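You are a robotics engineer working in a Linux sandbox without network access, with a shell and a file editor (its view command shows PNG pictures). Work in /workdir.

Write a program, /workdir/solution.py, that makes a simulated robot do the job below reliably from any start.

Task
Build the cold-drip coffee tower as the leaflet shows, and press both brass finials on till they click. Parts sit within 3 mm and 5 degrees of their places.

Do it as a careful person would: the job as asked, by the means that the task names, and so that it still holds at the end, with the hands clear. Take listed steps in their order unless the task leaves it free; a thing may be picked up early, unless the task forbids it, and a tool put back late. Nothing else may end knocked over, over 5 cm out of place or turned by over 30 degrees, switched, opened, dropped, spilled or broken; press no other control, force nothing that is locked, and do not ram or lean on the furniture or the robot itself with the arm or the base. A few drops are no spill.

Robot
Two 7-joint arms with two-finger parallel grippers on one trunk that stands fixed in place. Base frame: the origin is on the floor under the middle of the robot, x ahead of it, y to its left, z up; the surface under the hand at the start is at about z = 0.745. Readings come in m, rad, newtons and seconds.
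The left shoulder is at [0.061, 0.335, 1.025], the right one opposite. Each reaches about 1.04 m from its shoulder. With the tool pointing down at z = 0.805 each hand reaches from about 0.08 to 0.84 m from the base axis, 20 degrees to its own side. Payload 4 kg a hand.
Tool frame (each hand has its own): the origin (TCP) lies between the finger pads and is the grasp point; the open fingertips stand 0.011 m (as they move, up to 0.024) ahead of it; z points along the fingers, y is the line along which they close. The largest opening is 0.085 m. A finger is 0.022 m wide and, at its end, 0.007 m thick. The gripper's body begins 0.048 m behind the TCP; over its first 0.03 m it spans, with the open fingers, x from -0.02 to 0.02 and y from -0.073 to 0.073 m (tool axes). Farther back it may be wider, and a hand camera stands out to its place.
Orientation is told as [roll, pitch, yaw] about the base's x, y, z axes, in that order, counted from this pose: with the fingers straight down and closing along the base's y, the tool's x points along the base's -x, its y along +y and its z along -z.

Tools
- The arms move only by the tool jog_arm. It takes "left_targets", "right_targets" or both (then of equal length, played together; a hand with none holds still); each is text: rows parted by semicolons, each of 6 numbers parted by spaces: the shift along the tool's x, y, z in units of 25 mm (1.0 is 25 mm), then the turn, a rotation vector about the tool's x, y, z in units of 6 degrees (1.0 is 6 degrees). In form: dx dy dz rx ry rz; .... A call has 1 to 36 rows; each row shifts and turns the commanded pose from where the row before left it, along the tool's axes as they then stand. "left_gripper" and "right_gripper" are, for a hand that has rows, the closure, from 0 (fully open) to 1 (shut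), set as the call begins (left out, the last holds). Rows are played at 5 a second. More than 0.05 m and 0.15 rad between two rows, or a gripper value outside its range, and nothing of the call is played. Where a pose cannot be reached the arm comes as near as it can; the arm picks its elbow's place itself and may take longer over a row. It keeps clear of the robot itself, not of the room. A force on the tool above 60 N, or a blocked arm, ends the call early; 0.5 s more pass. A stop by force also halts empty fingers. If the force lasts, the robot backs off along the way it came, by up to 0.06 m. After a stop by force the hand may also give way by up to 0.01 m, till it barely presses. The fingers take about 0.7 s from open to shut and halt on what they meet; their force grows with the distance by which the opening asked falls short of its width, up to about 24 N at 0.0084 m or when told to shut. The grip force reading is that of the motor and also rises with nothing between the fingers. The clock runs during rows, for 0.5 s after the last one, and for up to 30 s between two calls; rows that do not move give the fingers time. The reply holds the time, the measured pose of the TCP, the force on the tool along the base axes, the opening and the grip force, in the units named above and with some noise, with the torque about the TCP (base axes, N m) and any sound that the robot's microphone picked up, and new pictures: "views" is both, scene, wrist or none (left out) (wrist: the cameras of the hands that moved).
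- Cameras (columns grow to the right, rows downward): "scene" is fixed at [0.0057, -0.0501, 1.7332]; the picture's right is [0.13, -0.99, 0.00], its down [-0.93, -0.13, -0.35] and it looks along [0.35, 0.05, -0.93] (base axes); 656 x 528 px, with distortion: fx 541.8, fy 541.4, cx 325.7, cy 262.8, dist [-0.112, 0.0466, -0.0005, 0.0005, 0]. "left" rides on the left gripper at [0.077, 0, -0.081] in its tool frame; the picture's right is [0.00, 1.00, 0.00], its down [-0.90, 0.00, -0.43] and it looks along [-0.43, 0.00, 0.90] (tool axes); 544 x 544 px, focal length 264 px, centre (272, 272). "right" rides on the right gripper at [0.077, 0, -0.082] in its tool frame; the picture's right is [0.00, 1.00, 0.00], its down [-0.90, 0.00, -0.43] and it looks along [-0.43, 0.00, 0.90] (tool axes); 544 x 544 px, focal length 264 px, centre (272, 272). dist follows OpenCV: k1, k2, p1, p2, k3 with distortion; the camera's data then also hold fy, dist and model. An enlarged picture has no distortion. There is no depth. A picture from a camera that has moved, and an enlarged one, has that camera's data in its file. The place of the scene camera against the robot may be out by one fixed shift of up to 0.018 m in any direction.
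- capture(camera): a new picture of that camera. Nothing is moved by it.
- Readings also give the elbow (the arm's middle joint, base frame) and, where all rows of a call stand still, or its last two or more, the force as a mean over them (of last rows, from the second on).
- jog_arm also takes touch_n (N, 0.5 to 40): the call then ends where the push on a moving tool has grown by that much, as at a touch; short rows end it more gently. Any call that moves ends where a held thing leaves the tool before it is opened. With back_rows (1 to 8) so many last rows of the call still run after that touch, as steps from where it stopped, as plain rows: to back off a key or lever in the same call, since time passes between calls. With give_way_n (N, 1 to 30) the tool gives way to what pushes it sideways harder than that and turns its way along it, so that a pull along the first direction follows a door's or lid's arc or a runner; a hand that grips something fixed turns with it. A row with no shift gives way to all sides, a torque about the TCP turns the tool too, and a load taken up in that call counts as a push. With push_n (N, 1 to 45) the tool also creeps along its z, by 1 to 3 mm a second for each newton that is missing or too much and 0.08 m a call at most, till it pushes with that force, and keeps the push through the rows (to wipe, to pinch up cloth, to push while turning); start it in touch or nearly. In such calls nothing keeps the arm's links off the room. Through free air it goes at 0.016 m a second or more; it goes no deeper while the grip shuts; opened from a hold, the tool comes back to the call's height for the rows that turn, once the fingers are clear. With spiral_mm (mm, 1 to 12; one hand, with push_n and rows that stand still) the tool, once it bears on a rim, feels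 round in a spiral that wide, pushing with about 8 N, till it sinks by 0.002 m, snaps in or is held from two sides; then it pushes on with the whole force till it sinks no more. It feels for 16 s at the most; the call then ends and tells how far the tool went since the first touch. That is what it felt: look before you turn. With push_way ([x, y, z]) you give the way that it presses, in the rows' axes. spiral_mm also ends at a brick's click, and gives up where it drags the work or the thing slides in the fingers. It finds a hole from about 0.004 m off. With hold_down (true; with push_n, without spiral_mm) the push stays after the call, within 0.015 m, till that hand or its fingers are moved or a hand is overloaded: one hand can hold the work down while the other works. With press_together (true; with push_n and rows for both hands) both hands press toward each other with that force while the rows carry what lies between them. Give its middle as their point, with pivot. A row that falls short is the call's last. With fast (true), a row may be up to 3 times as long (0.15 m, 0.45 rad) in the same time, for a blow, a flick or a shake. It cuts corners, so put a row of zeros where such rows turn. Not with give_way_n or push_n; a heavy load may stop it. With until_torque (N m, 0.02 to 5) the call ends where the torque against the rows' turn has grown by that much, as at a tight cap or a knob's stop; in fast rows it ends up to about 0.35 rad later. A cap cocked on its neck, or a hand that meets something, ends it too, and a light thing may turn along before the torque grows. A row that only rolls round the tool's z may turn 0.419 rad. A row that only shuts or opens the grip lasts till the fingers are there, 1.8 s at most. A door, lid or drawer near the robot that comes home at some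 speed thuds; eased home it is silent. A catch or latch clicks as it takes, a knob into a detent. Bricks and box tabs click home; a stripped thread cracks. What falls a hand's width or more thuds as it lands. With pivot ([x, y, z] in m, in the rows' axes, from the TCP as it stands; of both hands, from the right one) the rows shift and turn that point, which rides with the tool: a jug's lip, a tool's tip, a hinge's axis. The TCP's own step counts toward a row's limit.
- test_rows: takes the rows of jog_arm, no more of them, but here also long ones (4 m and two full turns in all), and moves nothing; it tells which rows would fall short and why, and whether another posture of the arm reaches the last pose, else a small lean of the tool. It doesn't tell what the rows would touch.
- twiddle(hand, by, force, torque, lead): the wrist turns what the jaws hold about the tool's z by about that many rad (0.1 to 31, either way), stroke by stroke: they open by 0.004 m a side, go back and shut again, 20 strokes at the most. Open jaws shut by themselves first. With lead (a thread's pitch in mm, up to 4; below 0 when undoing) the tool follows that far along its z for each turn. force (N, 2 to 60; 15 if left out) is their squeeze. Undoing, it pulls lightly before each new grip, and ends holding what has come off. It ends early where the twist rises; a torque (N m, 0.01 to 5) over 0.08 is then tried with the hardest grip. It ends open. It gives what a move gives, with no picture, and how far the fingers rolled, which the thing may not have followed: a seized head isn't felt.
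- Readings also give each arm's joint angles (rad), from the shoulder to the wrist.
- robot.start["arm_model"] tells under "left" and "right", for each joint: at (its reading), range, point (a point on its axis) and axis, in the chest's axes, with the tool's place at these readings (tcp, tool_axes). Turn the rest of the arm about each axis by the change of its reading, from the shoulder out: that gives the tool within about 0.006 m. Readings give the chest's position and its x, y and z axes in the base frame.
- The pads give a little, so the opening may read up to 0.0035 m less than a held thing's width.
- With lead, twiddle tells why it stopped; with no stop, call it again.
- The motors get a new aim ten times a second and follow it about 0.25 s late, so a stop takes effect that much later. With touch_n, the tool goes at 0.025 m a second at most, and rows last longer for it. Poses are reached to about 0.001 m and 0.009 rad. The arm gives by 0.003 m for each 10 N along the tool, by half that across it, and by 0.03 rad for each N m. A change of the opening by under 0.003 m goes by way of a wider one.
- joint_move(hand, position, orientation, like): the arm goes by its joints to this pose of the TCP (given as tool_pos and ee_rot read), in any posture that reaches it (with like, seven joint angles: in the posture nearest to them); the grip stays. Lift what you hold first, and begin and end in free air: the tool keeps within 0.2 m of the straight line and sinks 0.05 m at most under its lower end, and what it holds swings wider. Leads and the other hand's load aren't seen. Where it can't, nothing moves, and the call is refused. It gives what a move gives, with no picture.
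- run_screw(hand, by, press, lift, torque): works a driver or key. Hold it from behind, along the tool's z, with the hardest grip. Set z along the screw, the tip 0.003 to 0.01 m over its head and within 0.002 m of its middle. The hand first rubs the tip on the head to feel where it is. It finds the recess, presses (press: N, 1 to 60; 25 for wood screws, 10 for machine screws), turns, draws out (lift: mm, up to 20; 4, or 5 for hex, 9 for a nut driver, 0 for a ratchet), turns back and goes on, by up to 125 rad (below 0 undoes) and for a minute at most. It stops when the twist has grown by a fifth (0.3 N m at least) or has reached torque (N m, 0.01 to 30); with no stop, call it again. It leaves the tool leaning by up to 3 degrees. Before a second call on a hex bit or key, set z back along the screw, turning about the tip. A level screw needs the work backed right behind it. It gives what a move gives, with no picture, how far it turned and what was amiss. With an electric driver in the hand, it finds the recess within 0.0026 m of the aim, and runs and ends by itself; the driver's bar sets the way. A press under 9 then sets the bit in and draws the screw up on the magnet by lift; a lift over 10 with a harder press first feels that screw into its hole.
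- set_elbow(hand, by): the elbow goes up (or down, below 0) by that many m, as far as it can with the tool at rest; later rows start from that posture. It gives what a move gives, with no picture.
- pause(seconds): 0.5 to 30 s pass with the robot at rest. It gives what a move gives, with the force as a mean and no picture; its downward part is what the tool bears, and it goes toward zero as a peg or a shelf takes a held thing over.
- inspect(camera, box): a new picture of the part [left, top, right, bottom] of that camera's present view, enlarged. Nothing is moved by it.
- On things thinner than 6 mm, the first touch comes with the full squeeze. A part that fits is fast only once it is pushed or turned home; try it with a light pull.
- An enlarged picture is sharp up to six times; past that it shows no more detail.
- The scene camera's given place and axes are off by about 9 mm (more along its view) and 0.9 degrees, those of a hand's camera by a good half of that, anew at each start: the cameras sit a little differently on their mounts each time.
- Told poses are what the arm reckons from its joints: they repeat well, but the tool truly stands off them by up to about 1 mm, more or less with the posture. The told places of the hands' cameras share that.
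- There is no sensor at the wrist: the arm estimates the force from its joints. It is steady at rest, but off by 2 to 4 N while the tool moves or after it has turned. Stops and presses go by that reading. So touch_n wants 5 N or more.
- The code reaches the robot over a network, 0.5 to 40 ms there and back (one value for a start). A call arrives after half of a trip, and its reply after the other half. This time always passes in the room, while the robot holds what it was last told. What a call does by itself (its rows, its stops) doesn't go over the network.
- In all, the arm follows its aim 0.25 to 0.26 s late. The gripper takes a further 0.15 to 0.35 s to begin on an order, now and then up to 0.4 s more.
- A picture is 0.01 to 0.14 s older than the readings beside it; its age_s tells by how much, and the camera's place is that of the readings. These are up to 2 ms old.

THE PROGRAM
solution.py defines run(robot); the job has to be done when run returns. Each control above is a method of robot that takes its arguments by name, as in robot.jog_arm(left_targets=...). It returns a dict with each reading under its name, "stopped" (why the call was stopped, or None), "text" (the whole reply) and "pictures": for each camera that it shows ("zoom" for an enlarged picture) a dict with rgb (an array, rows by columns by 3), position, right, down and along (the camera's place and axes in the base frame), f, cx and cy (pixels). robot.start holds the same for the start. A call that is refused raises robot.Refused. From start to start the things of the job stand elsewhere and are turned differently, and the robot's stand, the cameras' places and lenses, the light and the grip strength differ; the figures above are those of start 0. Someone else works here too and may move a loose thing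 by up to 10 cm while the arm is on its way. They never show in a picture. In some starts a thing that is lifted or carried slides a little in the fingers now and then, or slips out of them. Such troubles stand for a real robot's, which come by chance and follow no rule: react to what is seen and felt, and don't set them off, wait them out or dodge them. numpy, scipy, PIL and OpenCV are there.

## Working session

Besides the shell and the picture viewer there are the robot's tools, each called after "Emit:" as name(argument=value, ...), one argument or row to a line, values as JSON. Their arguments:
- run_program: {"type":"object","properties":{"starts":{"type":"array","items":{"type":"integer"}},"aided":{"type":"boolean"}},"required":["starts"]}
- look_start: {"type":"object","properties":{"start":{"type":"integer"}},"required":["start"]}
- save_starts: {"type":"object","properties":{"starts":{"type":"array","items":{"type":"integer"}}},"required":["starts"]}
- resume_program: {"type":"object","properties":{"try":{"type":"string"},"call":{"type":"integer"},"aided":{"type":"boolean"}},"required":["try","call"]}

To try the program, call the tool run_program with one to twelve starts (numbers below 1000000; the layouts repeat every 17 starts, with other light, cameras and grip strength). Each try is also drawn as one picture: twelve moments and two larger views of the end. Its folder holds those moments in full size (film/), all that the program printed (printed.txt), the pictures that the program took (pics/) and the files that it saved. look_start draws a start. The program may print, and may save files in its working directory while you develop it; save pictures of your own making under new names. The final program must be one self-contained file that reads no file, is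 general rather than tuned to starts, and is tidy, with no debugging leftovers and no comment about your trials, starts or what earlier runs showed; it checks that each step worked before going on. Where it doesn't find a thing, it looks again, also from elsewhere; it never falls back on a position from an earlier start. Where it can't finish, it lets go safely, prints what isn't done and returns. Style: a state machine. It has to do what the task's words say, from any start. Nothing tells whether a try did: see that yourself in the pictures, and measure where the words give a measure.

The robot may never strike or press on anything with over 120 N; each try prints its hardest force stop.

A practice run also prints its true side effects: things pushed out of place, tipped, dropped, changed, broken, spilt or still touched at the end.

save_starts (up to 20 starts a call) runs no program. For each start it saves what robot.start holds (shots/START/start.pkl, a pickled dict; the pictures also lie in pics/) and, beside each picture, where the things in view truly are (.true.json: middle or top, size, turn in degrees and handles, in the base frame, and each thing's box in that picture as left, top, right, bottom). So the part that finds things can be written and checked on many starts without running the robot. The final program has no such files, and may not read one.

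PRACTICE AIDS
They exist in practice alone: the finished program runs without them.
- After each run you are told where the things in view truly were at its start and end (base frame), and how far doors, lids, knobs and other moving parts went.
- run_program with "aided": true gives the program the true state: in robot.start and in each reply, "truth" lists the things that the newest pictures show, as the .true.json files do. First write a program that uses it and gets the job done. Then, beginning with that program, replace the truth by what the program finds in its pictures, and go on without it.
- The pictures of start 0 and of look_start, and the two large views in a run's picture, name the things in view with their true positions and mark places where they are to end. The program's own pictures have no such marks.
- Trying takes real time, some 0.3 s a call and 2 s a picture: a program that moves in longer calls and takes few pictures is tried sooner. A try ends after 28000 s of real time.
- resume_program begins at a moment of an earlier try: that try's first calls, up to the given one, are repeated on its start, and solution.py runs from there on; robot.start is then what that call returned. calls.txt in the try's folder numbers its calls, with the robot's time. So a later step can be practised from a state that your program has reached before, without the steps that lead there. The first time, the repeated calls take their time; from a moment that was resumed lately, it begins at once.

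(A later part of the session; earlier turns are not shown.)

```bash
cd /workdir && cat src/h_grasps.py src/f_world.py
```

```text
# ---------------------------------------------------------------- grasps

@dataclass
class Waist:
    """Where a kind is gripped (mm): its width there, the stretch that is so wide, and the best height and lean."""
    width: float
    low: float
    high: float
    best: float
    lean: float


WAISTS = {CARAFE: Waist(60, 20, 66, 48, 55), DARK_PILLAR: Waist(24, 30, 125, 85, 55), PALE_PILLAR: Waist(24, 25, 100, 65, 55),
          SHELF: Waist(56, 0, 10, 5, 15), BREWER: Waist(52, 34, 74, 52, 45), SPREADER: Waist(14, 9, 22, 16, 30),
          FINIAL: Waist(22, 0, 20, 11, 30), TANK: Waist(60, 36, 119, 70, 60), LID: Waist(60, 7, 19, 13, 30),
          VALVE: Waist(18, 96, 112, 104, 45)}
GAPE, STANDOFF, HOVER, FINGER_MARGIN = 0.012, 0.06, 0.025, 0.0012


@dataclass(eq=False)
class Grasp:
    """The tool's pose in the part's frame; grasps of one attitude (lean, camera above) differ by a shift alone."""
    tool: np.ndarray
    attitude: tuple = ()
    cost: float = 0.0


@functools.cache
def grasps_of(kind):
    """Lists of the kind's grasps, one for each attitude; lists and grasps run from the best on."""
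    waist = WAISTS[kind]
    width, span = waist.width / 1000, waist.high - waist.low
    tip, body = fingertip(width), hand_spheres(width, 0.003)
    body = body[body[:, 3] > 0]
    line = np.arange(waist.low + 0.25, waist.high, 0.5)
    heights = np.arange(waist.low - 4, waist.high + 5, 2) if span < 25 else np.linspace(waist.low + 12, waist.high - 12, 5)
    families = []
    for lean, above in itertools.product(np.arange(0, 181, 7.5).tolist(), (True, False)):
        axes, family = tool_axes(np.pi / 2, lean * DEG, above), []
        for depth, height in itertools.product((0.002, 0.006, 0.011, 0.017), heights):
            tool = frame(UP * height / 1000 + (depth - tip) * axes[:, 2], axes)
            across, _, ahead = place(inverse(tool), np.outer(line / 1000, UP)).T
            touched = line[(np.abs(across) < 0.0095) & (ahead < tip - 0.0015) & (ahead > tip - 0.035)]
            if len(touched) >= 10 and clearance(kind.solids, carried(tool[None], body), body[:, 3])[0] > 0:
                cost = (abs(lean - waist.lean) / 30 + (0 if above else 1.5) + abs(touched.mean() - waist.best) / 25 +
                        4 * max(0, 1 - len(touched) / 2 / min(span, 22)) + (0.017 - depth) * (120 if span >= 25 else 40))
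                family.append(Grasp(tool, (lean, above), cost))
        families.append(sorted(family, key=lambda grasp: grasp.cost))
    return sorted(filter(None, families), key=lambda family: family[0].cost)


def gape(kind):
    return WAISTS[kind].width / 1000 + GAPE


def standoff(tool):
    return shifted(tool, -STANDOFF * tool[:3, 2])


@dataclass(eq=False)
class Berth:
    """A pose of a part, and how far it has to rise from there to come free."""
    pose: np.ndarray
    depth: float


class Site:
    """A berth at which one hand takes or leaves a part: finds how the hand can stand there for a grasp."""

    def __init__(self, pilot, thing, berth):
        self.pilot, self.thing, self.berth = pilot, thing, berth
        pose, self.lift = berth.pose, berth.depth + HOVER
        turns = np.arange(0, 360, 15 if thing.kind.round else 180) * DEG
        if abs(pose[2, 2]) < 0.8 and thing.kind.round:
            turns = np.arctan2(pose[2, 1], pose[2, 0]) + np.array([-100, -90, -80, 80, 90, 100]) * DEG
        self.turned = np.array([pose @ frame(axes=turn(UP * angle)) for angle in turns])
        middle = place(pose, UP * thing.kind.height / 2)
        self.all = pilot.world.solids([thing]) + TRUNK + pilot.other.solids(HOME_JOINTS)
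        self.solids = [solid for solid in self.all if solid.distance(middle) < 0.4]
        self.own = [solid.moved(pose) for solid in thing.kind.solids]
        self.opened = hand_spheres(gape(thing.kind), BODY_MARGIN)
        self.shut = hand_spheres(gape(thing.kind) - GAPE, BODY_MARGIN)
        self.eases, self.stands = {}, {}

    def ease(self, grasp):
        """The turns of the part about its axis at which the arm has slack with this attitude, and their costs."""
        if grasp.attitude not in self.eases:
            tools = self.turned @ grasp.tool
            sound = (np.abs(tools[:, 2, 1]) < 0.4) & (tools[:, 2, 2] < 0.3)
            stations = [[shifted(tool, UP * self.lift), tool, standoff(tool)] for tool in tools[sound]]
            slack = self.pilot.slack_from_home(stations, self.all)
            across = -self.pilot.arm.side * (tools[sound, 1, 3] - 0.12 * tools[sound, 1, 2])
            costs = 3 * (1 - slack) ** 2 + 3 * np.abs(tools[sound, 2, 1]) + 15 * np.maximum(across - 0.08, 0)
            self.eases[grasp.attitude] = self.turned[sound][slack > 0.03], costs[slack > 0.03]
        return self.eases[grasp.attitude]

    def finger_room(self, family):
        """For each grasp of a family: the most room that the fingertips have at any turn."""
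        tools = (self.ease(family[0])[0] @ np.array([grasp.tool for grasp in family])[:, None]).reshape(-1, 4, 4)
        tips = self.shut[self.shut[:, 2] == self.shut[:, 2].max()]
        return clearance(self.solids, carried(tools, tips), tips[:, 3], 0.015).reshape(len(family), -1).max(1)

    def options(self, grasp):
        """Costs and tool poses of the clear ways to stand with this grasp, the best first."""
        if grasp not in self.stands:
            self.stands[grasp] = self.find_options(grasp)
        return self.stands[grasp]

    def find_options(self, grasp):
        turned, costs = self.ease(grasp)
        tools, room = turned @ grasp.tool, np.full(len(costs), 0.015)
        checks = [(self.shut, self.solids, 0, 0)]
        checks += [(self.opened, self.solids + self.own, back, 0) for back in (0, 0.015, 0.035, STANDOFF)]
        checks += [(self.shut, self.solids, 0, up) for up in np.arange(0.02, self.lift + 0.01, 0.02)]
        for spheres, solids, back, up in checks:
            poses = tools.copy()
            poses[:, :3, 3] += UP * up - back * poses[:, :3, 2]
            room = np.minimum(room, clearance(solids, carried(poses, spheres), spheres[:, 3], 0.015))
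            clear = room > FINGER_MARGIN
            tools, room, costs = tools[clear], room[clear], costs[clear]
            if not clear.any():
                return []
        body = self.opened[self.opened[:, 3] > 0]
        costs = costs + 0.003 / room + 0.02 / np.maximum(clearance(self.solids, carried(tools, body), body[:, 3], 0.04), 0.004)
        return [(costs[i], tools[i]) for i in np.argsort(costs)]


@dataclass
class Transfer:
    """How one hand takes a part and where it leaves it, with the tool's poses at both berths."""
    cost: float
    hand: Pilot
    thing: Thing
    grasp: Grasp
    source: Berth
    goal: Berth
    take: np.ndarray
    leave: np.ndarray


def best_transfer(source, goal, limit=np.inf, barred=()):
    """The cheapest grasp that suits both sites and costs less than the limit, or None."""
    best = None
    for family in grasps_of(source.thing.kind):
        least = family[0].cost + 1.4
        for site in (source, goal):
            least += site.ease(family[0])[1].min(initial=np.inf) if least < limit else 0
        if least >= limit or (source.pilot, source.thing, family[0].attitude) in barred:
            continue
        rooms = np.array([source.finger_room(family), goal.finger_room(family)])
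        merit = np.array([grasp.cost for grasp in family]) + (0.003 / np.maximum(rooms, 1e-6)).sum(0)
        hopeful = (family[i] for i in np.argsort(merit)
                   if rooms[:, i].min() > FINGER_MARGIN and least - family[0].cost + family[i].cost < limit)
        for grasp in itertools.islice((grasp for grasp in hopeful if goal.options(grasp) and source.options(grasp)), 4):
            (taking, take), (leaving, leave) = source.options(grasp)[0], goal.options(grasp)[0]
            if grasp.cost + taking + leaving < limit:
                limit = grasp.cost + taking + leaving
                best = Transfer(limit, source.pilot, source.thing, grasp, source.berth, goal.berth, take, leave)
    return best


def cheapest_transfer(pairs, limit=np.inf, barred=()):
    best = None
    for source, goal in pairs:
        best = best_transfer(source, goal, best.cost if best else limit, barred) or best
    return best


def free_spots(world, thing, side, count):
    """Level places on one side of the table with much room round them, where the thing can be put down."""
    points = place(world.board.pose, grid((-0.1, 0.22), sorted((side * 0.2, side * 0.54)), 0.02))
    points[:, 2] = ground(world, points)
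    rim = ring((0, 0), thing.kind.extent + 0.015, 0, 0.02)[0]
    points = points[np.all([ground(world, points + offset) == points[:, 2] for offset in rim], 0)]
    others = [solid for solid in world.solids([thing]) if solid.distance(world.board.pose[:3, 3]) > 0.001]
    room = clearance(others, points[:, None] + UP * np.array([[0.03], [0.1]]), np.zeros(2), 0.2)
    worth, spots = room - 0.2 * np.linalg.norm(points[:, :2] - (0.45, side * 0.42), axis=1), []
    for index in np.argsort(-worth):
        if len(spots) < count and room[index] > thing.kind.extent + 0.015 and all(np.linalg.norm(points[index] - spot) > 0.1 for spot in spots):
            spots.append(points[index])
    return spots


def detour(hands, thing, source, goal, barred):
    """A transfer that puts the thing down in such a way that it can be taken to its goal from there, or None."""
    world, kind = hands[0].world, thing.kind
    sources = [Site(hand, thing, source) for hand in hands]
    for hand in sorted(hands, key=lambda hand: np.linalg.norm(hand.arm.home[:3, 3] - thing.middle())):
        final, best, limit = Site(hand, thing, goal), None, np.inf
        for spot, tilt in itertools.product(free_spots(world, thing, hand.arm.side, 2), STEADY_RESTS[kind]):
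            turns, height = rest_turns(kind, tilt)
            for axes in turns[::max(1, len(turns) // 8)]:
                berth = Berth(posed(kind, spot + UP * height, axes), 0.005)
                site = Site(hand, thing, berth)
                onward = best_transfer(site, final, limit - 2)
                first = onward and cheapest_transfer([(start, site if start.pilot is hand else Site(start.pilot, thing, berth))
                                                      for start in sources], limit - onward.cost, barred)
                if first:
                    best, limit = first, first.cost + onward.cost
        if best:
            return best
    return None


# ---------------------------------------------------------------- the work place and ways through it

TRUNK = [box((-0.25, 0.19), (-0.47, 0.47), (0.5, 0.77)), drum(0.11, 0.7, 1.75, -0.09, 0.0),
         box((-0.25, 0.06), (-0.2, 0.2), (1.55, 1.9))]
ROOM = [box((-0.21, 0.62), (-0.67, 0.67), (-0.1, 0.0)), box((-1, 1), (-1.0, -0.64), (-1, 2)),
        box((0.58, 1.0), (-1, 1), (-1, 2))]
LINK_MARGIN, BODY_MARGIN, LOAD_MARGIN, WAY_MARGIN = 0.025, 0.005, 0.008, 0.012


class World:
    """What is known of the table: the board, the foot, and all things (these two and the leaflet among them)."""

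    def __init__(self, board, foot, leaflet):
        self.board, self.foot, self.leaflet = self.things = [board, foot, leaflet]

    def solids(self, without=()):
        room = [solid.moved(self.board.pose) for solid in ROOM]
        return room + [solid for thing in self.things if thing not in without for solid in thing.solids()]

    def opaque(self, without=()):
        return [solid for thing in self.things if thing not in without for solid in thing.opaque()]

    def parts(self, built):
        return [thing for thing in self.things[3:] if thing.built == built]

    def ceiling(self):
        """The height that no loose part reaches, wherever it may be."""
        return self.board.pose[2, 3] + 0.165


class Pilot:
    """Finds and drives clear ways for one arm, with or without a part in its hand."""

    def __init__(self, arm, other):
        self.arm, self.other, self.world = arm, other, None
        self.load, self.hold = None, None
        self.trail = []

    def obstacles(self, without=()):
        return self.world.solids((self.load, *without)) + self.other.solids() + TRUNK

    def spheres(self):
        spheres = hand_spheres(self.arm.opening, BODY_MARGIN)
        if self.load is None:
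            return spheres
        skin = place(self.hold, self.load.kind.skin)
        return np.vstack([spheres, np.column_stack([skin, np.full(len(skin), LOAD_MARGIN)])])

    def slack(self, joints, ways, solids):
        """How freely the arm passes each pose of the ways (steps, rows): 1 is ample, under 0 is too tight."""
        chain = self.arm.chain
        postures, reserves = chain.follow(joints, ways)
        room = clearance(solids, chain.links(postures.reshape(-1, 7)), chain.LINK_RADII, 0.15).reshape(reserves.shape)
        column = drum(0.06, 0.7, self.arm.shoulder[2] + 0.05, *self.arm.shoulder[:2])
        own = np.min([column.distance(ways[..., :3, 3] - back * ways[..., :3, 2]) for back in (0, 0.1, 0.2, 0.31)], 0)
        return np.min([reserves / 0.45, (room - LINK_MARGIN) / 0.1, (own - 0.1) / 0.1, np.ones_like(own)], 0)

    def slack_from_home(self, stations, solids):
        """For rows of poses that are passed in turn: the least slack when the arm comes from home."""
        stations = np.asarray(stations)
        if not len(stations):
            return np.zeros(0)
        lead = np.stack([between(self.arm.home, pose, np.arange(1, 11) / 10) for pose in stations[:, 0]], 1)
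        joints = self.arm.chain.follow(np.tile(HOME_JOINTS, (len(stations), 1)), lead)[0][-1]
        return self.slack(joints, stations.transpose(1, 0, 2, 3), solids).min(0)

    def route_slack(self, routes, solids):
        """The least slack on each route from here on; a tight spot at the very start does not count."""
        ways = [subdivide(self.arm.aim, [self.arm.aim, *route], 0.035, 0.14) for route in routes]
        steps = np.arange(max(map(len, ways)))
        ways = np.stack([way[np.minimum(steps, len(way) - 1)] for way in ways], 1)
        slack = self.slack(np.tile(self.arm.joints, (len(routes), 1)), ways, solids)
        allowance = np.maximum(0, 0.1 - slack[0]) * (steps < 8)[:, None]
        return (slack + allowance).min(0)

    def routes(self, goal):
        start, home = self.arm.aim, self.arm.home
        top = max(start[2, 3], goal[2, 3])

        def raised(pose, height):
            return shifted(pose, UP * max(0.0, height - pose[2, 3]))

        def backed(pose, height):
            return raised(shifted(pose, -0.07 * pose[:3, 2]), height)
        routes = [[goal]]
        for height, (leave, enter) in itertools.product(top + np.array([0, 0.06, 0.14, 0.25]),
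                                                        itertools.product((raised, backed), repeat=2)):
            first, last = leave(start, height), enter(goal, height)
            routes += [[first, last, goal], [first, raised(home, height), last, goal]]
            if leave is enter:
                routes.append([first, frame((first[:3, 3] + last[:3, 3]) / 2, home[:3, :3]), last, goal])
        if goal is home and len(self.trail) < 20:
            routes.append(self.trail[::-1] + [home])
        return routes

    def find_route(self, goal, then=()):
        """The best clear route to the goal after which the poses in then are still in reach, or None."""
        solids, spheres, start = self.obstacles(), self.spheres(), self.arm.aim

        def room(poses):
            return clearance(solids, carried(poses, spheres), spheres[:, 3], 0.04)

        def skimming(poses):
            """An empty hand keeps over the loose parts where it can, as one of them may have been moved."""
            lowest = (carried(poses, spheres)[..., 2] - spheres[:, 3]).min(1)
            under = np.maximum(self.world.ceiling() - lowest[1:], 0) * (self.load is None)
            return under @ np.linalg.norm(np.diff(poses[:, :2, 3], axis=0), axis=1)
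        least = min(WAY_MARGIN, room(np.array([start, goal])).min() - 0.002)
        ways = sorted(((subdivide(start, route, 0.02, 0.1), route) for route in self.routes(goal)),
                      key=lambda pair: len(pair[0]))
        options = []
        for first in range(0, len(ways), 6):
            gaps = [(room(way), way, route) for way, route in ways[first:first + 6]]
            clear = [(len(way) + 150 * (0.04 - g).sum() + 5000 * skimming(way), route) for g, way, route in gaps if g.min() >= least]
            slacks = self.route_slack([[*route, *then] for _, route in clear], solids) if clear else []
            options += [(cost + 60 * (1 - slack), route) for (cost, route), slack in zip(clear, slacks) if slack > 0]
            if options and min(cost for cost, _ in options) < len(ways[min(first + 6, len(ways) - 1)][0]) + 30:
                break
        options.sort(key=lambda option: option[0])
        return next((route for _, route in options[:5] if self.arm.reaches([*route, *then])), None)

    def drive(self, route, then=()):
        """Follows the route in short stretches; False as soon as the real posture makes the rest too tight."""
        way, solids = list(subdivide(self.arm.aim, route, 0.035, 0.12)), self.obstacles()
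        self.trail += [self.arm.aim, *route[:-1]]
        while way:
            slack = self.route_slack([[*way, *then]], solids)[0]
            if slack < -0.1:
                return False
            count = 30 if slack > 0.8 else 6
            stretch, way = way[:count], way[count:]
            if not self.arm.play(stretch + ([] if way else stretch[-1:] * 2)):
                raise Setback(f'the {self.arm.name} arm was stopped on its way: {self.arm.stopped}')
        return True

    def travel(self, goal, then=(), by_home=True):
        """Goes to the goal, if need be by way of the home posture; False if there is no way."""
        for _ in range(3):
            route = self.find_route(goal, then)
            if route is not None and self.drive(route, then):
                return True
            if route is None:
                if not by_home or self.at_home():
                    break
                self.go_home()
        return False

    def at_home(self):
        return np.abs(self.arm.joints - HOME_JOINTS).max() < 0.15

    def go_home(self):
        if not self.at_home() and not self.travel(self.arm.home, by_home=False):
            self.escape()
        if not self.at_home():
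            self.arm.unwind()
        self.trail = []

    def unwinding_room(self, joints, solids, spheres):
        """The least room that hand and arm have on the way by the joints from this posture to the home posture."""
        chain = self.arm.chain
        postures = joints + np.linspace(0, 1, 16)[:, None] * (HOME_JOINTS - joints)
        tools = chain.forward(postures)[0]
        stray = np.linalg.norm(tools[:, :3, 3] - between(tools[0], tools[-1], np.linspace(0, 1, 16))[:, :3, 3], axis=1)
        return min(clearance(solids, carried(tools, spheres), spheres[:, 3], 0.12).min(),
                   clearance(solids, chain.links(postures), chain.LINK_RADII, 0.12).min() + 0.04,
                   0.25 - stray.max(), tools[:, 2, 3].min() - tools[[0, -1], 2, 3].min() + 0.12)

    def escape(self):
        """Where no route leads home: gets into free air, from where the arm can go on by its joints."""
        solids, spheres, start, home = self.obstacles(), self.spheres(), self.arm.aim, self.arm.home
        routes = []
        for back, height, share, twist in itertools.product((0, 0.06, 0.14), (1.05, 1.2), (0, 0.5, 1), (0, 0.5)):
            aside = shifted(start, -back * start[:3, 2])
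            high = shifted(aside, UP * max(0.04, height - aside[2, 3]))
            end = frame(high[:3, 3] + share * (home[:3, 3] - high[:3, 3]), between(start, home, [twist])[0, :3, :3])
            routes.append([aside, between(aside, high, [0.6])[0], end])
        rooms, worth = [], []
        for route, slack in zip(routes, self.route_slack(routes, solids)):
            way = subdivide(start, route, 0.02, 0.12)
            rooms.append(clearance(solids, carried(way, spheres), spheres[:, 3], 0.03)[2:].min())
            onward = self.unwinding_room(self.arm.chain.follow(self.arm.joints[None], way[:, None])[0][-1, 0], solids, spheres)
            worth.append(min(rooms[-1] / 0.02, 0.3 + 2 * slack, onward / 0.07, 1) + 0.1 * slack + onward)
        best = np.argmax(worth)
        self.arm.move(routes[best], **({} if worth[best] > 0.7 else {'step': 0.01, 'touch_n': 12}))
```

```bash
cd /workdir && cat src/g_search.py; awk '$1>=650 && $1<=830' runs/017_start26/log.txt | cut -c1-200
```

```text
# ---------------------------------------------------------------- searching the table

TABLE_HEIGHT = 0.745
TILE, CELL = 0.042, 0.006


def grid(x, y, step):
    """Points that fill the two ranges, at no height yet."""
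    return np.array([(a, b, 0.0) for a in np.arange(x[0], x[1] + 1e-6, step) for b in np.arange(y[0], y[1] + 1e-6, step)])


def peaks(kind, finds, count, apart):
    """Things at the best of the finds (score, middle, axes) that lie apart from each other."""
    things = []
    for _, middle, axes in sorted(finds, key=lambda find: -find[0]):
        if len(things) < count and all(np.linalg.norm(middle - thing.middle()) > apart or
                                       angle_between(axes[:, 2], thing.pose[:3, 2]) > 0.6 for thing in things):
            things.append(Thing(kind, posed(kind, middle, axes)))
    return things


def find_fixture(kind, turns, middles, views, clues):
    """The best match of a large thing that stands on a known level and turns about the vertical alone."""
    scores = np.vstack([scan(kind, turns, part, clues) for part in np.array_split(middles, len(middles) // 400 + 1)])
    things = peaks(kind, zip(scores.max(1), middles, turns[scores.argmax(1)]), 5, 0.025)
    for thing in things:
        refit(thing, views, (), (0.02, 0.02, 0.002), (0.002, 0.002, 0.15), (0.008, 0.005, 0.003, 0.002))
    verdicts = [judge(thing, views, (), 0.003) for thing in things]
    return max(zip(things, verdicts), key=lambda pair: pair[1].edges + 0.3 * pair[1].colours)


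def find_fixtures(views):
    """A world that holds the foot, the board under it and the leaflet."""
    clues = [Clues(view, 0.01) for view in views]
    yaws = np.array([turn(UP * angle * DEG) for angle in range(-32, 33, 4)])
    middles = grid((0.3, 0.85), (-0.35, 0.35), 0.008) + UP * (TABLE_HEIGHT + 0.012) + FOOT.middle
    foot, on_foot = find_fixture(FOOT, yaws, middles, views, clues)
    board = Thing(BOARD, foot.pose @ frame((-0.06, 0, -0.012)))
    refit(board, views, foot.opaque(), (0.02, 0.02, 0.001), (0.001, 0.001, 0.05), (0.008, 0.005, 0.003, 0.002))
    middles = grid((0.1, 0.5), (-0.55, 0.55), 0.01) + (*foot.pose[:2, 3], TABLE_HEIGHT + 0.1485 * np.sin(LEAFLET_SLOPE))
    leaflet, on_leaflet = find_fixture(LEAFLET, yaws @ turn((0, -LEAFLET_SLOPE, 0)), middles, views, clues)
    if min(on_foot.merit, on_leaflet.merit) < 0:
        raise Setback('the foot and the leaflet are not both in sight')
    return World(board, foot, leaflet)


def calibrate(lens, views, world):
    """Finds from views of the foot how the camera is turned about the fingers; gives the foot's pose as they show it."""
    level = frame((*world.foot.pose[:2, 3], TABLE_HEIGHT + 0.012), turn(UP * turn_of(world.foot.pose[:3, :3])))
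    fingers = frame(place(inverse(views[0].told @ lens.seat) @ views[0].tool, (0.011, 0, 0)))

    def seat(values):
        return lens.seat @ fingers @ frame(axes=turn(values[6:])) @ inverse(fingers)
    values, support = fit(FOOT, views, lambda values, view: inverse(view.told @ seat(values)) @ level @ nudge(values),
                          [0.01, 0.01, 0.0005, 1e-4, 1e-4, 0.03] + [0.008] * 3, (0.012, 0.008, 0.005, 0.003, 0.002, 0.001))
    lens.seat = seat(values)
    points = place(world.board.pose, grid((-0.14, 0.14), (-0.34, 0.34), 0.01) + UP * 0.012)
    shown = [(view, np.rint(pixels[view.shows(pixels)]).astype(int)) for view in views for pixels in [view.project(points)]]
    lens.tint = np.median(np.vstack([view.image[pixels[:, 1], pixels[:, 0]] for view, pixels in shown]), 0)
    return level @ nudge(values), support


def anchor(view, things, blockers=(), reaches=(0.004, 0.003, 0.002, 0.001, 0.0006), spread=(0.0012,) * 3 + (0.005,) * 3):
    """Takes up the arm's small error at this posture, so that the things stand in the view where they are known to."""
    camera = view.pose
    about = frame(camera[:3, 3])

    def drift(values):
        return about @ nudge(values) @ inverse(about)
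    values, support = fit(things, [view], lambda values, _: inverse(drift(values) @ camera), spread, reaches, blockers)
    view.drift = drift(values) @ view.drift
    return support


def ground(world, points):
    """The height of the table, the board or the foot under each point."""
    heights = np.full(len(points), world.board.pose[2, 3])
    for thing in (world.board, world.foot):
        spans = thing.kind.slabs[0].spans
        inside = (np.abs(place(inverse(thing.pose), points)[:, :2]) < spans[:2, 1]).all(1)
        heights[inside] = thing.pose[2, 3] + spans[2, 1]
    return heights


def candidates(world, kind, tiles, clues, count):
    """The likeliest poses at which a part of this kind rests in one of the tiles."""
    cells, finds = grid(*[((CELL - TILE) / 2, (TILE - CELL) / 2)] * 2, CELL), []
    for tilt in RESTS[kind]:
        turns, height = rest_turns(kind, tilt)
        for tile in tiles:
            middles = tile + cells
            middles[:, 2] = ground(world, middles) + height
            views = best_views(middles.mean(0), list(clues), 4)
            unrest = sorted(clues[view].restless(middles.mean(0), kind.extent + TILE / 2) for view in views)
            if unrest and unrest[len(unrest) // 2] > 4 * kind.extent:
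                scores = scan(kind, turns, middles, [clues[view] for view in views])
                cell, which = np.unravel_index(scores.argmax(), scores.shape)
                finds.append((scores.max(), middles[cell], turns[which]))
    return peaks(kind, finds, count, 0.02)


def overlap(thing, solids):
    """How deep the thing would stand in the solids."""
    kind = thing.kind
    points = place(thing.pose, np.vstack([kind.middle + share * (kind.skin - kind.middle) for share in (1, 0.6, 0.2)]))
    return -clearance(solids, points[None], np.zeros(len(points)))[0]


def settle(world, thing, views, instead=None):
    """Fits a loose thing to the views; gives its merit there, less a charge for reaching into other things."""
    views, blockers = best_views(thing.middle(), views, 5), world.opaque([thing, instead])
    refit(thing, views, blockers, 0.005, 0.12, (0.004, 0.002, 0.001, 0.0007))
    depth = overlap(thing, world.solids([thing, instead]))
    return judge(thing, views, blockers, 0.0008).merit - 25 * max(depth - 0.002, 0)


def polish(world, thing, views):
    """The same; a thing that seems to reach into another is also tried leaning on it."""
    solids = world.solids([thing])
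    tries = [(settle(world, thing, views), thing)]
    if overlap(thing, solids) > 0.002:
        for heading in np.arange(8) * np.pi / 4:
            lean = min(0.3, 0.009 / thing.kind.extent)
            axes = turn(lean * np.array([np.cos(heading), np.sin(heading), 0])) @ thing.pose[:3, :3]
            leaning = Thing(thing.kind, posed(thing.kind, thing.middle() + UP * 0.006, axes))
            if overlap(leaning, solids) < 0.004:
                tries.append((settle(world, leaning, views, thing), leaning))
    merit, best = max(tries, key=lambda pair: pair[0])
    thing.pose = best.pose
    return merit


def search(world, kinds, views, tiles):
    """Looks in the tiles for one thing of each of the kinds; gives the set that the views bear out best."""
    clues, offers = {view: Clues(view, 0.004, world.things) for view in views}, {}
    for kind in dict.fromkeys(kinds):
        things = candidates(world, kind, tiles, clues, 4 + 4 * kinds.count(kind))
        offers[kind] = [(merit, thing) for thing in things for merit in [settle(world, thing, views)] if merit > 0 and
                        not any(other.kind is kind and np.linalg.norm(other.middle() - thing.middle()) < 0.009 for other in world.things)]
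    choices = [(0.0, [])]
    for kind in kinds:
        choices += [(total + 0.1 + merit, things + [thing]) for total, things in choices for merit, thing in offers[kind]
                    if all(max(overlap(thing, other.solids()), overlap(other, thing.solids())) < 0.005 for other in things)]
        choices = sorted(choices, key=lambda choice: -choice[0])[:12]
    return choices[0][1]


def aligned(kind, pose, like):
    """The same pose of a part, told by those of its equivalent axes that are nearest to like."""
    axes = pose[:3, :3]
    if kind.round:
        return frame(pose[:3, 3], swung(like[:3, :3], axes[:, 2]))
    halves = [np.diag(signs) for signs in ((1, 1, 1), (-1, -1, 1), (1, -1, -1), (-1, 1, -1))]
    return posed(kind, place(pose, kind.middle), max((axes @ half for half in halves), key=lambda a: np.trace(a.T @ like[:3, :3])))


def offset(kind, pose, other):
    """How far a part's middle lies from where it would be at the other pose, and by what angle it is turned."""
    pose = aligned(kind, pose, other)
    return place(pose, kind.middle) - place(other, kind.middle), gap(pose, other)[1]


def stock_level(world, thing):
    """The height at which the board's pegs, supports or stand hold the thing, or None if they do not hold it."""
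    for kind, at in STOCK:
        home = place(world.board.pose, at)
        if kind is thing.kind and np.linalg.norm(thing.pose[:3, 3] - home) < 0.008 and thing.pose[2, 2] > 0.99:
            return home[2]
    return None


def at_rest(world, thing, views):
    """The nearest pose at which the thing rests on a level, as the views would see it; None if it can only lean there."""
    kind, axis, middle, level = thing.kind, thing.pose[:3, 2], thing.middle(), stock_level(world, thing)
    tilt = DEG * min(RESTS[kind], key=lambda rest: abs(rest * DEG - angle_between(axis, UP))) if level is None else 0.0
    pose = posed(kind, middle, swung(thing.pose[:3, :3], np.sin(tilt) * unit(axis * (1, 1, 0)) + np.cos(tilt) * UP))
    lift = ground(world, middle[None])[0] - place(pose, kind.skin)[:, 2].min() if level is None else level - pose[2, 3]
    sight = sum((unit(view.pose[:3, 3] - middle) for view in views), 0.2 * UP)
    pose = shifted(pose, lift * sight / sight[2])
    return pose if level is not None or overlap(Thing(kind, pose), world.solids([thing])) < 0.003 else None


def pinpoint(world, thing, views):
    """Fits a thing to the views, at rest on a level unless it clearly lies otherwise; gives the verdict on it."""
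    blockers, resting, tries = world.opaque([thing]), at_rest(world, thing, views), []
    starts = [] if resting is None else [(resting, 0.0002, (0.001, 0.001, 0.1), 0.07)]
    if resting is None or np.any(np.array(gap(resting, thing.pose)) > (0.002, 2 * DEG)):
        starts.append((thing.pose, 0.002, 0.05, 0.0))
    for pose, rise, swing, favour in starts:
        trial = Thing(thing.kind, pose)
        refit(trial, views, blockers, (0.004, 0.004, rise), swing, (0.003, 0.002, 0.001, 0.0006))
        verdict = judge(trial, views, blockers, 0.0008)
        tries.append((verdict.merit + favour, verdict, trial.pose))
    _, verdict, thing.pose = max(tries, key=lambda entry: entry[0])
    return verdict


def socket_shows(world, finial, views):
    """Whether a standing finial turns its socket up: flat brass is evenly lit, the cone and the socket are not."""
    inner, outer = (np.vstack([ring(finial.middle()[:2], radius, finial.middle()[2] + 0.012, 0.001)[0] for radius in radii])
                    for radii in ((0.002, 0.0045), (0.0082, 0.009)))
    unevenness = np.full(2, 1e-3)
    for view in views:
        if view.shows(view.project(outer)).all() and not blocked(world.opaque([finial]), outer, view.pose[:3, 3]).any():
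            unevenness += [view.image[(*np.rint(view.project(points)).astype(int).T[::-1], 0)].std() for points in (inner, outer)]
    return unevenness[0] > 0.8 * unevenness[1] if unevenness.sum() > 0.01 else finial.pose[2, 2] < 0


def identify(world, thing, views):
    """Tries every way in which the thing may rest at its place, and keeps the best; gives its merit."""
    kind = thing.kind
    if stock_level(world, thing) is not None and pinpoint(world, thing, views).merit > 0.15:
        return pinpoint(world, thing, views).merit
    clues = {view: Clues(view, 0.003, [other for other in world.things if other is not thing]) for view in views}
    tiles = grid((-TILE / 2, TILE / 2), (-TILE / 2, TILE / 2), TILE) + thing.middle()

    def contest(rivals):
        entries = [(merit - 0.01, rival) for rival in rivals for merit in [settle(world, rival, views, thing)] if merit > 0]
        best = max([(settle(world, thing, views), thing), *entries], key=lambda entry: entry[0])[1]
        thing.pose = aligned(kind, best.pose, thing.pose)
    contest(candidates(world, kind, tiles, clues, 6))
    if kind is FINIAL:
        contest(Thing(kind, posed(kind, thing.middle(), axes)) for tilt in RESTS[kind] for axes in rest_turns(kind, tilt)[0])
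        if abs(thing.pose[2, 2]) > 0.95:
            thing.pose = posed(kind, thing.middle(), turn((np.pi * socket_shows(world, thing, views), 0, 0)))
    return polish(world, thing, views)


def stays(world, thing, views):
    """Whether a loose thing is still where it was; one that the views hardly show is taken to be."""
    before = thing.pose
    verdict = pinpoint(world, thing, best_views(thing.middle(), views, 4))
    if verdict.exposure < 0.45 or verdict.merit < 0:
        thing.pose = before
    return verdict.exposure < 0.45 or verdict.merit > -0.06


def misfit(world, thing, views):
    """How far a built part is from its place, as a share of what is allowed, and the pose at which it shows."""
    views, blockers, tries = best_views(thing.middle(), views, 4), world.opaque([thing]), []
    for raised in (0, 0.005, 0.012):
        trial = Thing(thing.kind, shifted(thing.pose, UP * raised))
        refit(trial, views, blockers, (0.002, 0.002, 0.002), 0.04, (0.002, 0.0012, 0.0008, 0.0005))
        tries.append((judge(trial, views, blockers).merit + (0 if raised else 0.04), trial))
    merit, trial = max(tries, key=lambda pair: pair[0])
    shift, angle = offset(thing.kind, trial.pose, thing.pose)
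    share = max(np.linalg.norm(shift[:2]) / 0.004, shift[2] / 0.003, angle / max(4 * DEG, 0.002 / thing.kind.extent))
    return (share if merit > -0.05 else np.inf), trial.pose
  650     heard: snap
  650   down [-0.1  0.   0. ] F [ 0.8  3.  -0.4] open 22.0 
  650 PRESS call 371
  655   misfit brass finial [79] 0.16 [-0.6  0.3  0. ] 0.4 err [ 0.7  0.7 -0.6] tilt 0/0
  655 PLAN 10 brass finial [0.266, -0.259, 0.756] left (75.0, True) cost 15.0 1/15 0/75 bearers 2 cpu 2 call 375
  672   identify #81 0.40 tilt 88
  672   confirm False [ 7.5  0.7 -0. ] err [ 7.3  1.4 -0.4] tilt 90/90
  672 PLAN 10 brass finial [0.273, -0.259, 0.756] right (75.0, True) cost 7.9 -177/14 -149/14 bearers 0 cpu 35 call 387
  716   identify #83 0.53 tilt 88
  716   confirm False [-8.  -0.3 -0.4] err [-0.7  1.1 -0.9] tilt 90/90
  716 PLAN 10 brass finial [0.265, -0.259, 0.755] left (75.0, True) cost 15.3 1/14 0/75 bearers 2 cpu 2 call 398
  733   identify #85 0.46 tilt 90
  733   confirm False [ 7.9 -0.   0.2] err [ 7.2  1.1 -0.7] tilt 90/90
  733 PLAN 10 brass finial [0.273, -0.259, 0.755] right (75.0, True) cost 7.9 -177/14 -149/14 bearers 0 cpu 29 call 409
  775   identify #87 0.51 tilt 88
  775   confirm False [-7.9  0.2 -0.1] err [-0.7  1.3 -0.8] tilt 90/90
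  775 PLAN 10 brass finial [0.265, -0.259, 0.755] left (75.0, True) cost 15.3 1/14 0/75 bearers 2 cpu 3 call 420
  793   identify #89 0.41 tilt 88
  793   confirm False [ 5.1 -0.3  0. ] err [ 4.4  1.  -0.8] tilt 88/90
  793 PLAN 10 brass finial [0.27, -0.259, 0.755] right (75.0, True) cost 13.7 -178/12 75/74 bearers 2 cpu 2 call 431
  809   identify #91 0.55 tilt 89
  809   confirm False [-5.1  0.3 -0.2] err [-0.7  1.3 -0.9] tilt 90/90
  809 PLAN 10 brass finial [0.265, -0.259, 0.755] right (97.5, False) cost 15.4 -178/7 90/97 bearers 2 cpu 2 call 442
  815   identify #93 0.20 tilt 90
  815   confirm False [3.9 0.5 0.5] err [ 3.2  1.8 -0.5] tilt 90/90
  815 >>> Setback: no grasp reaches the brass finial
  815 RECOVER call 447
```

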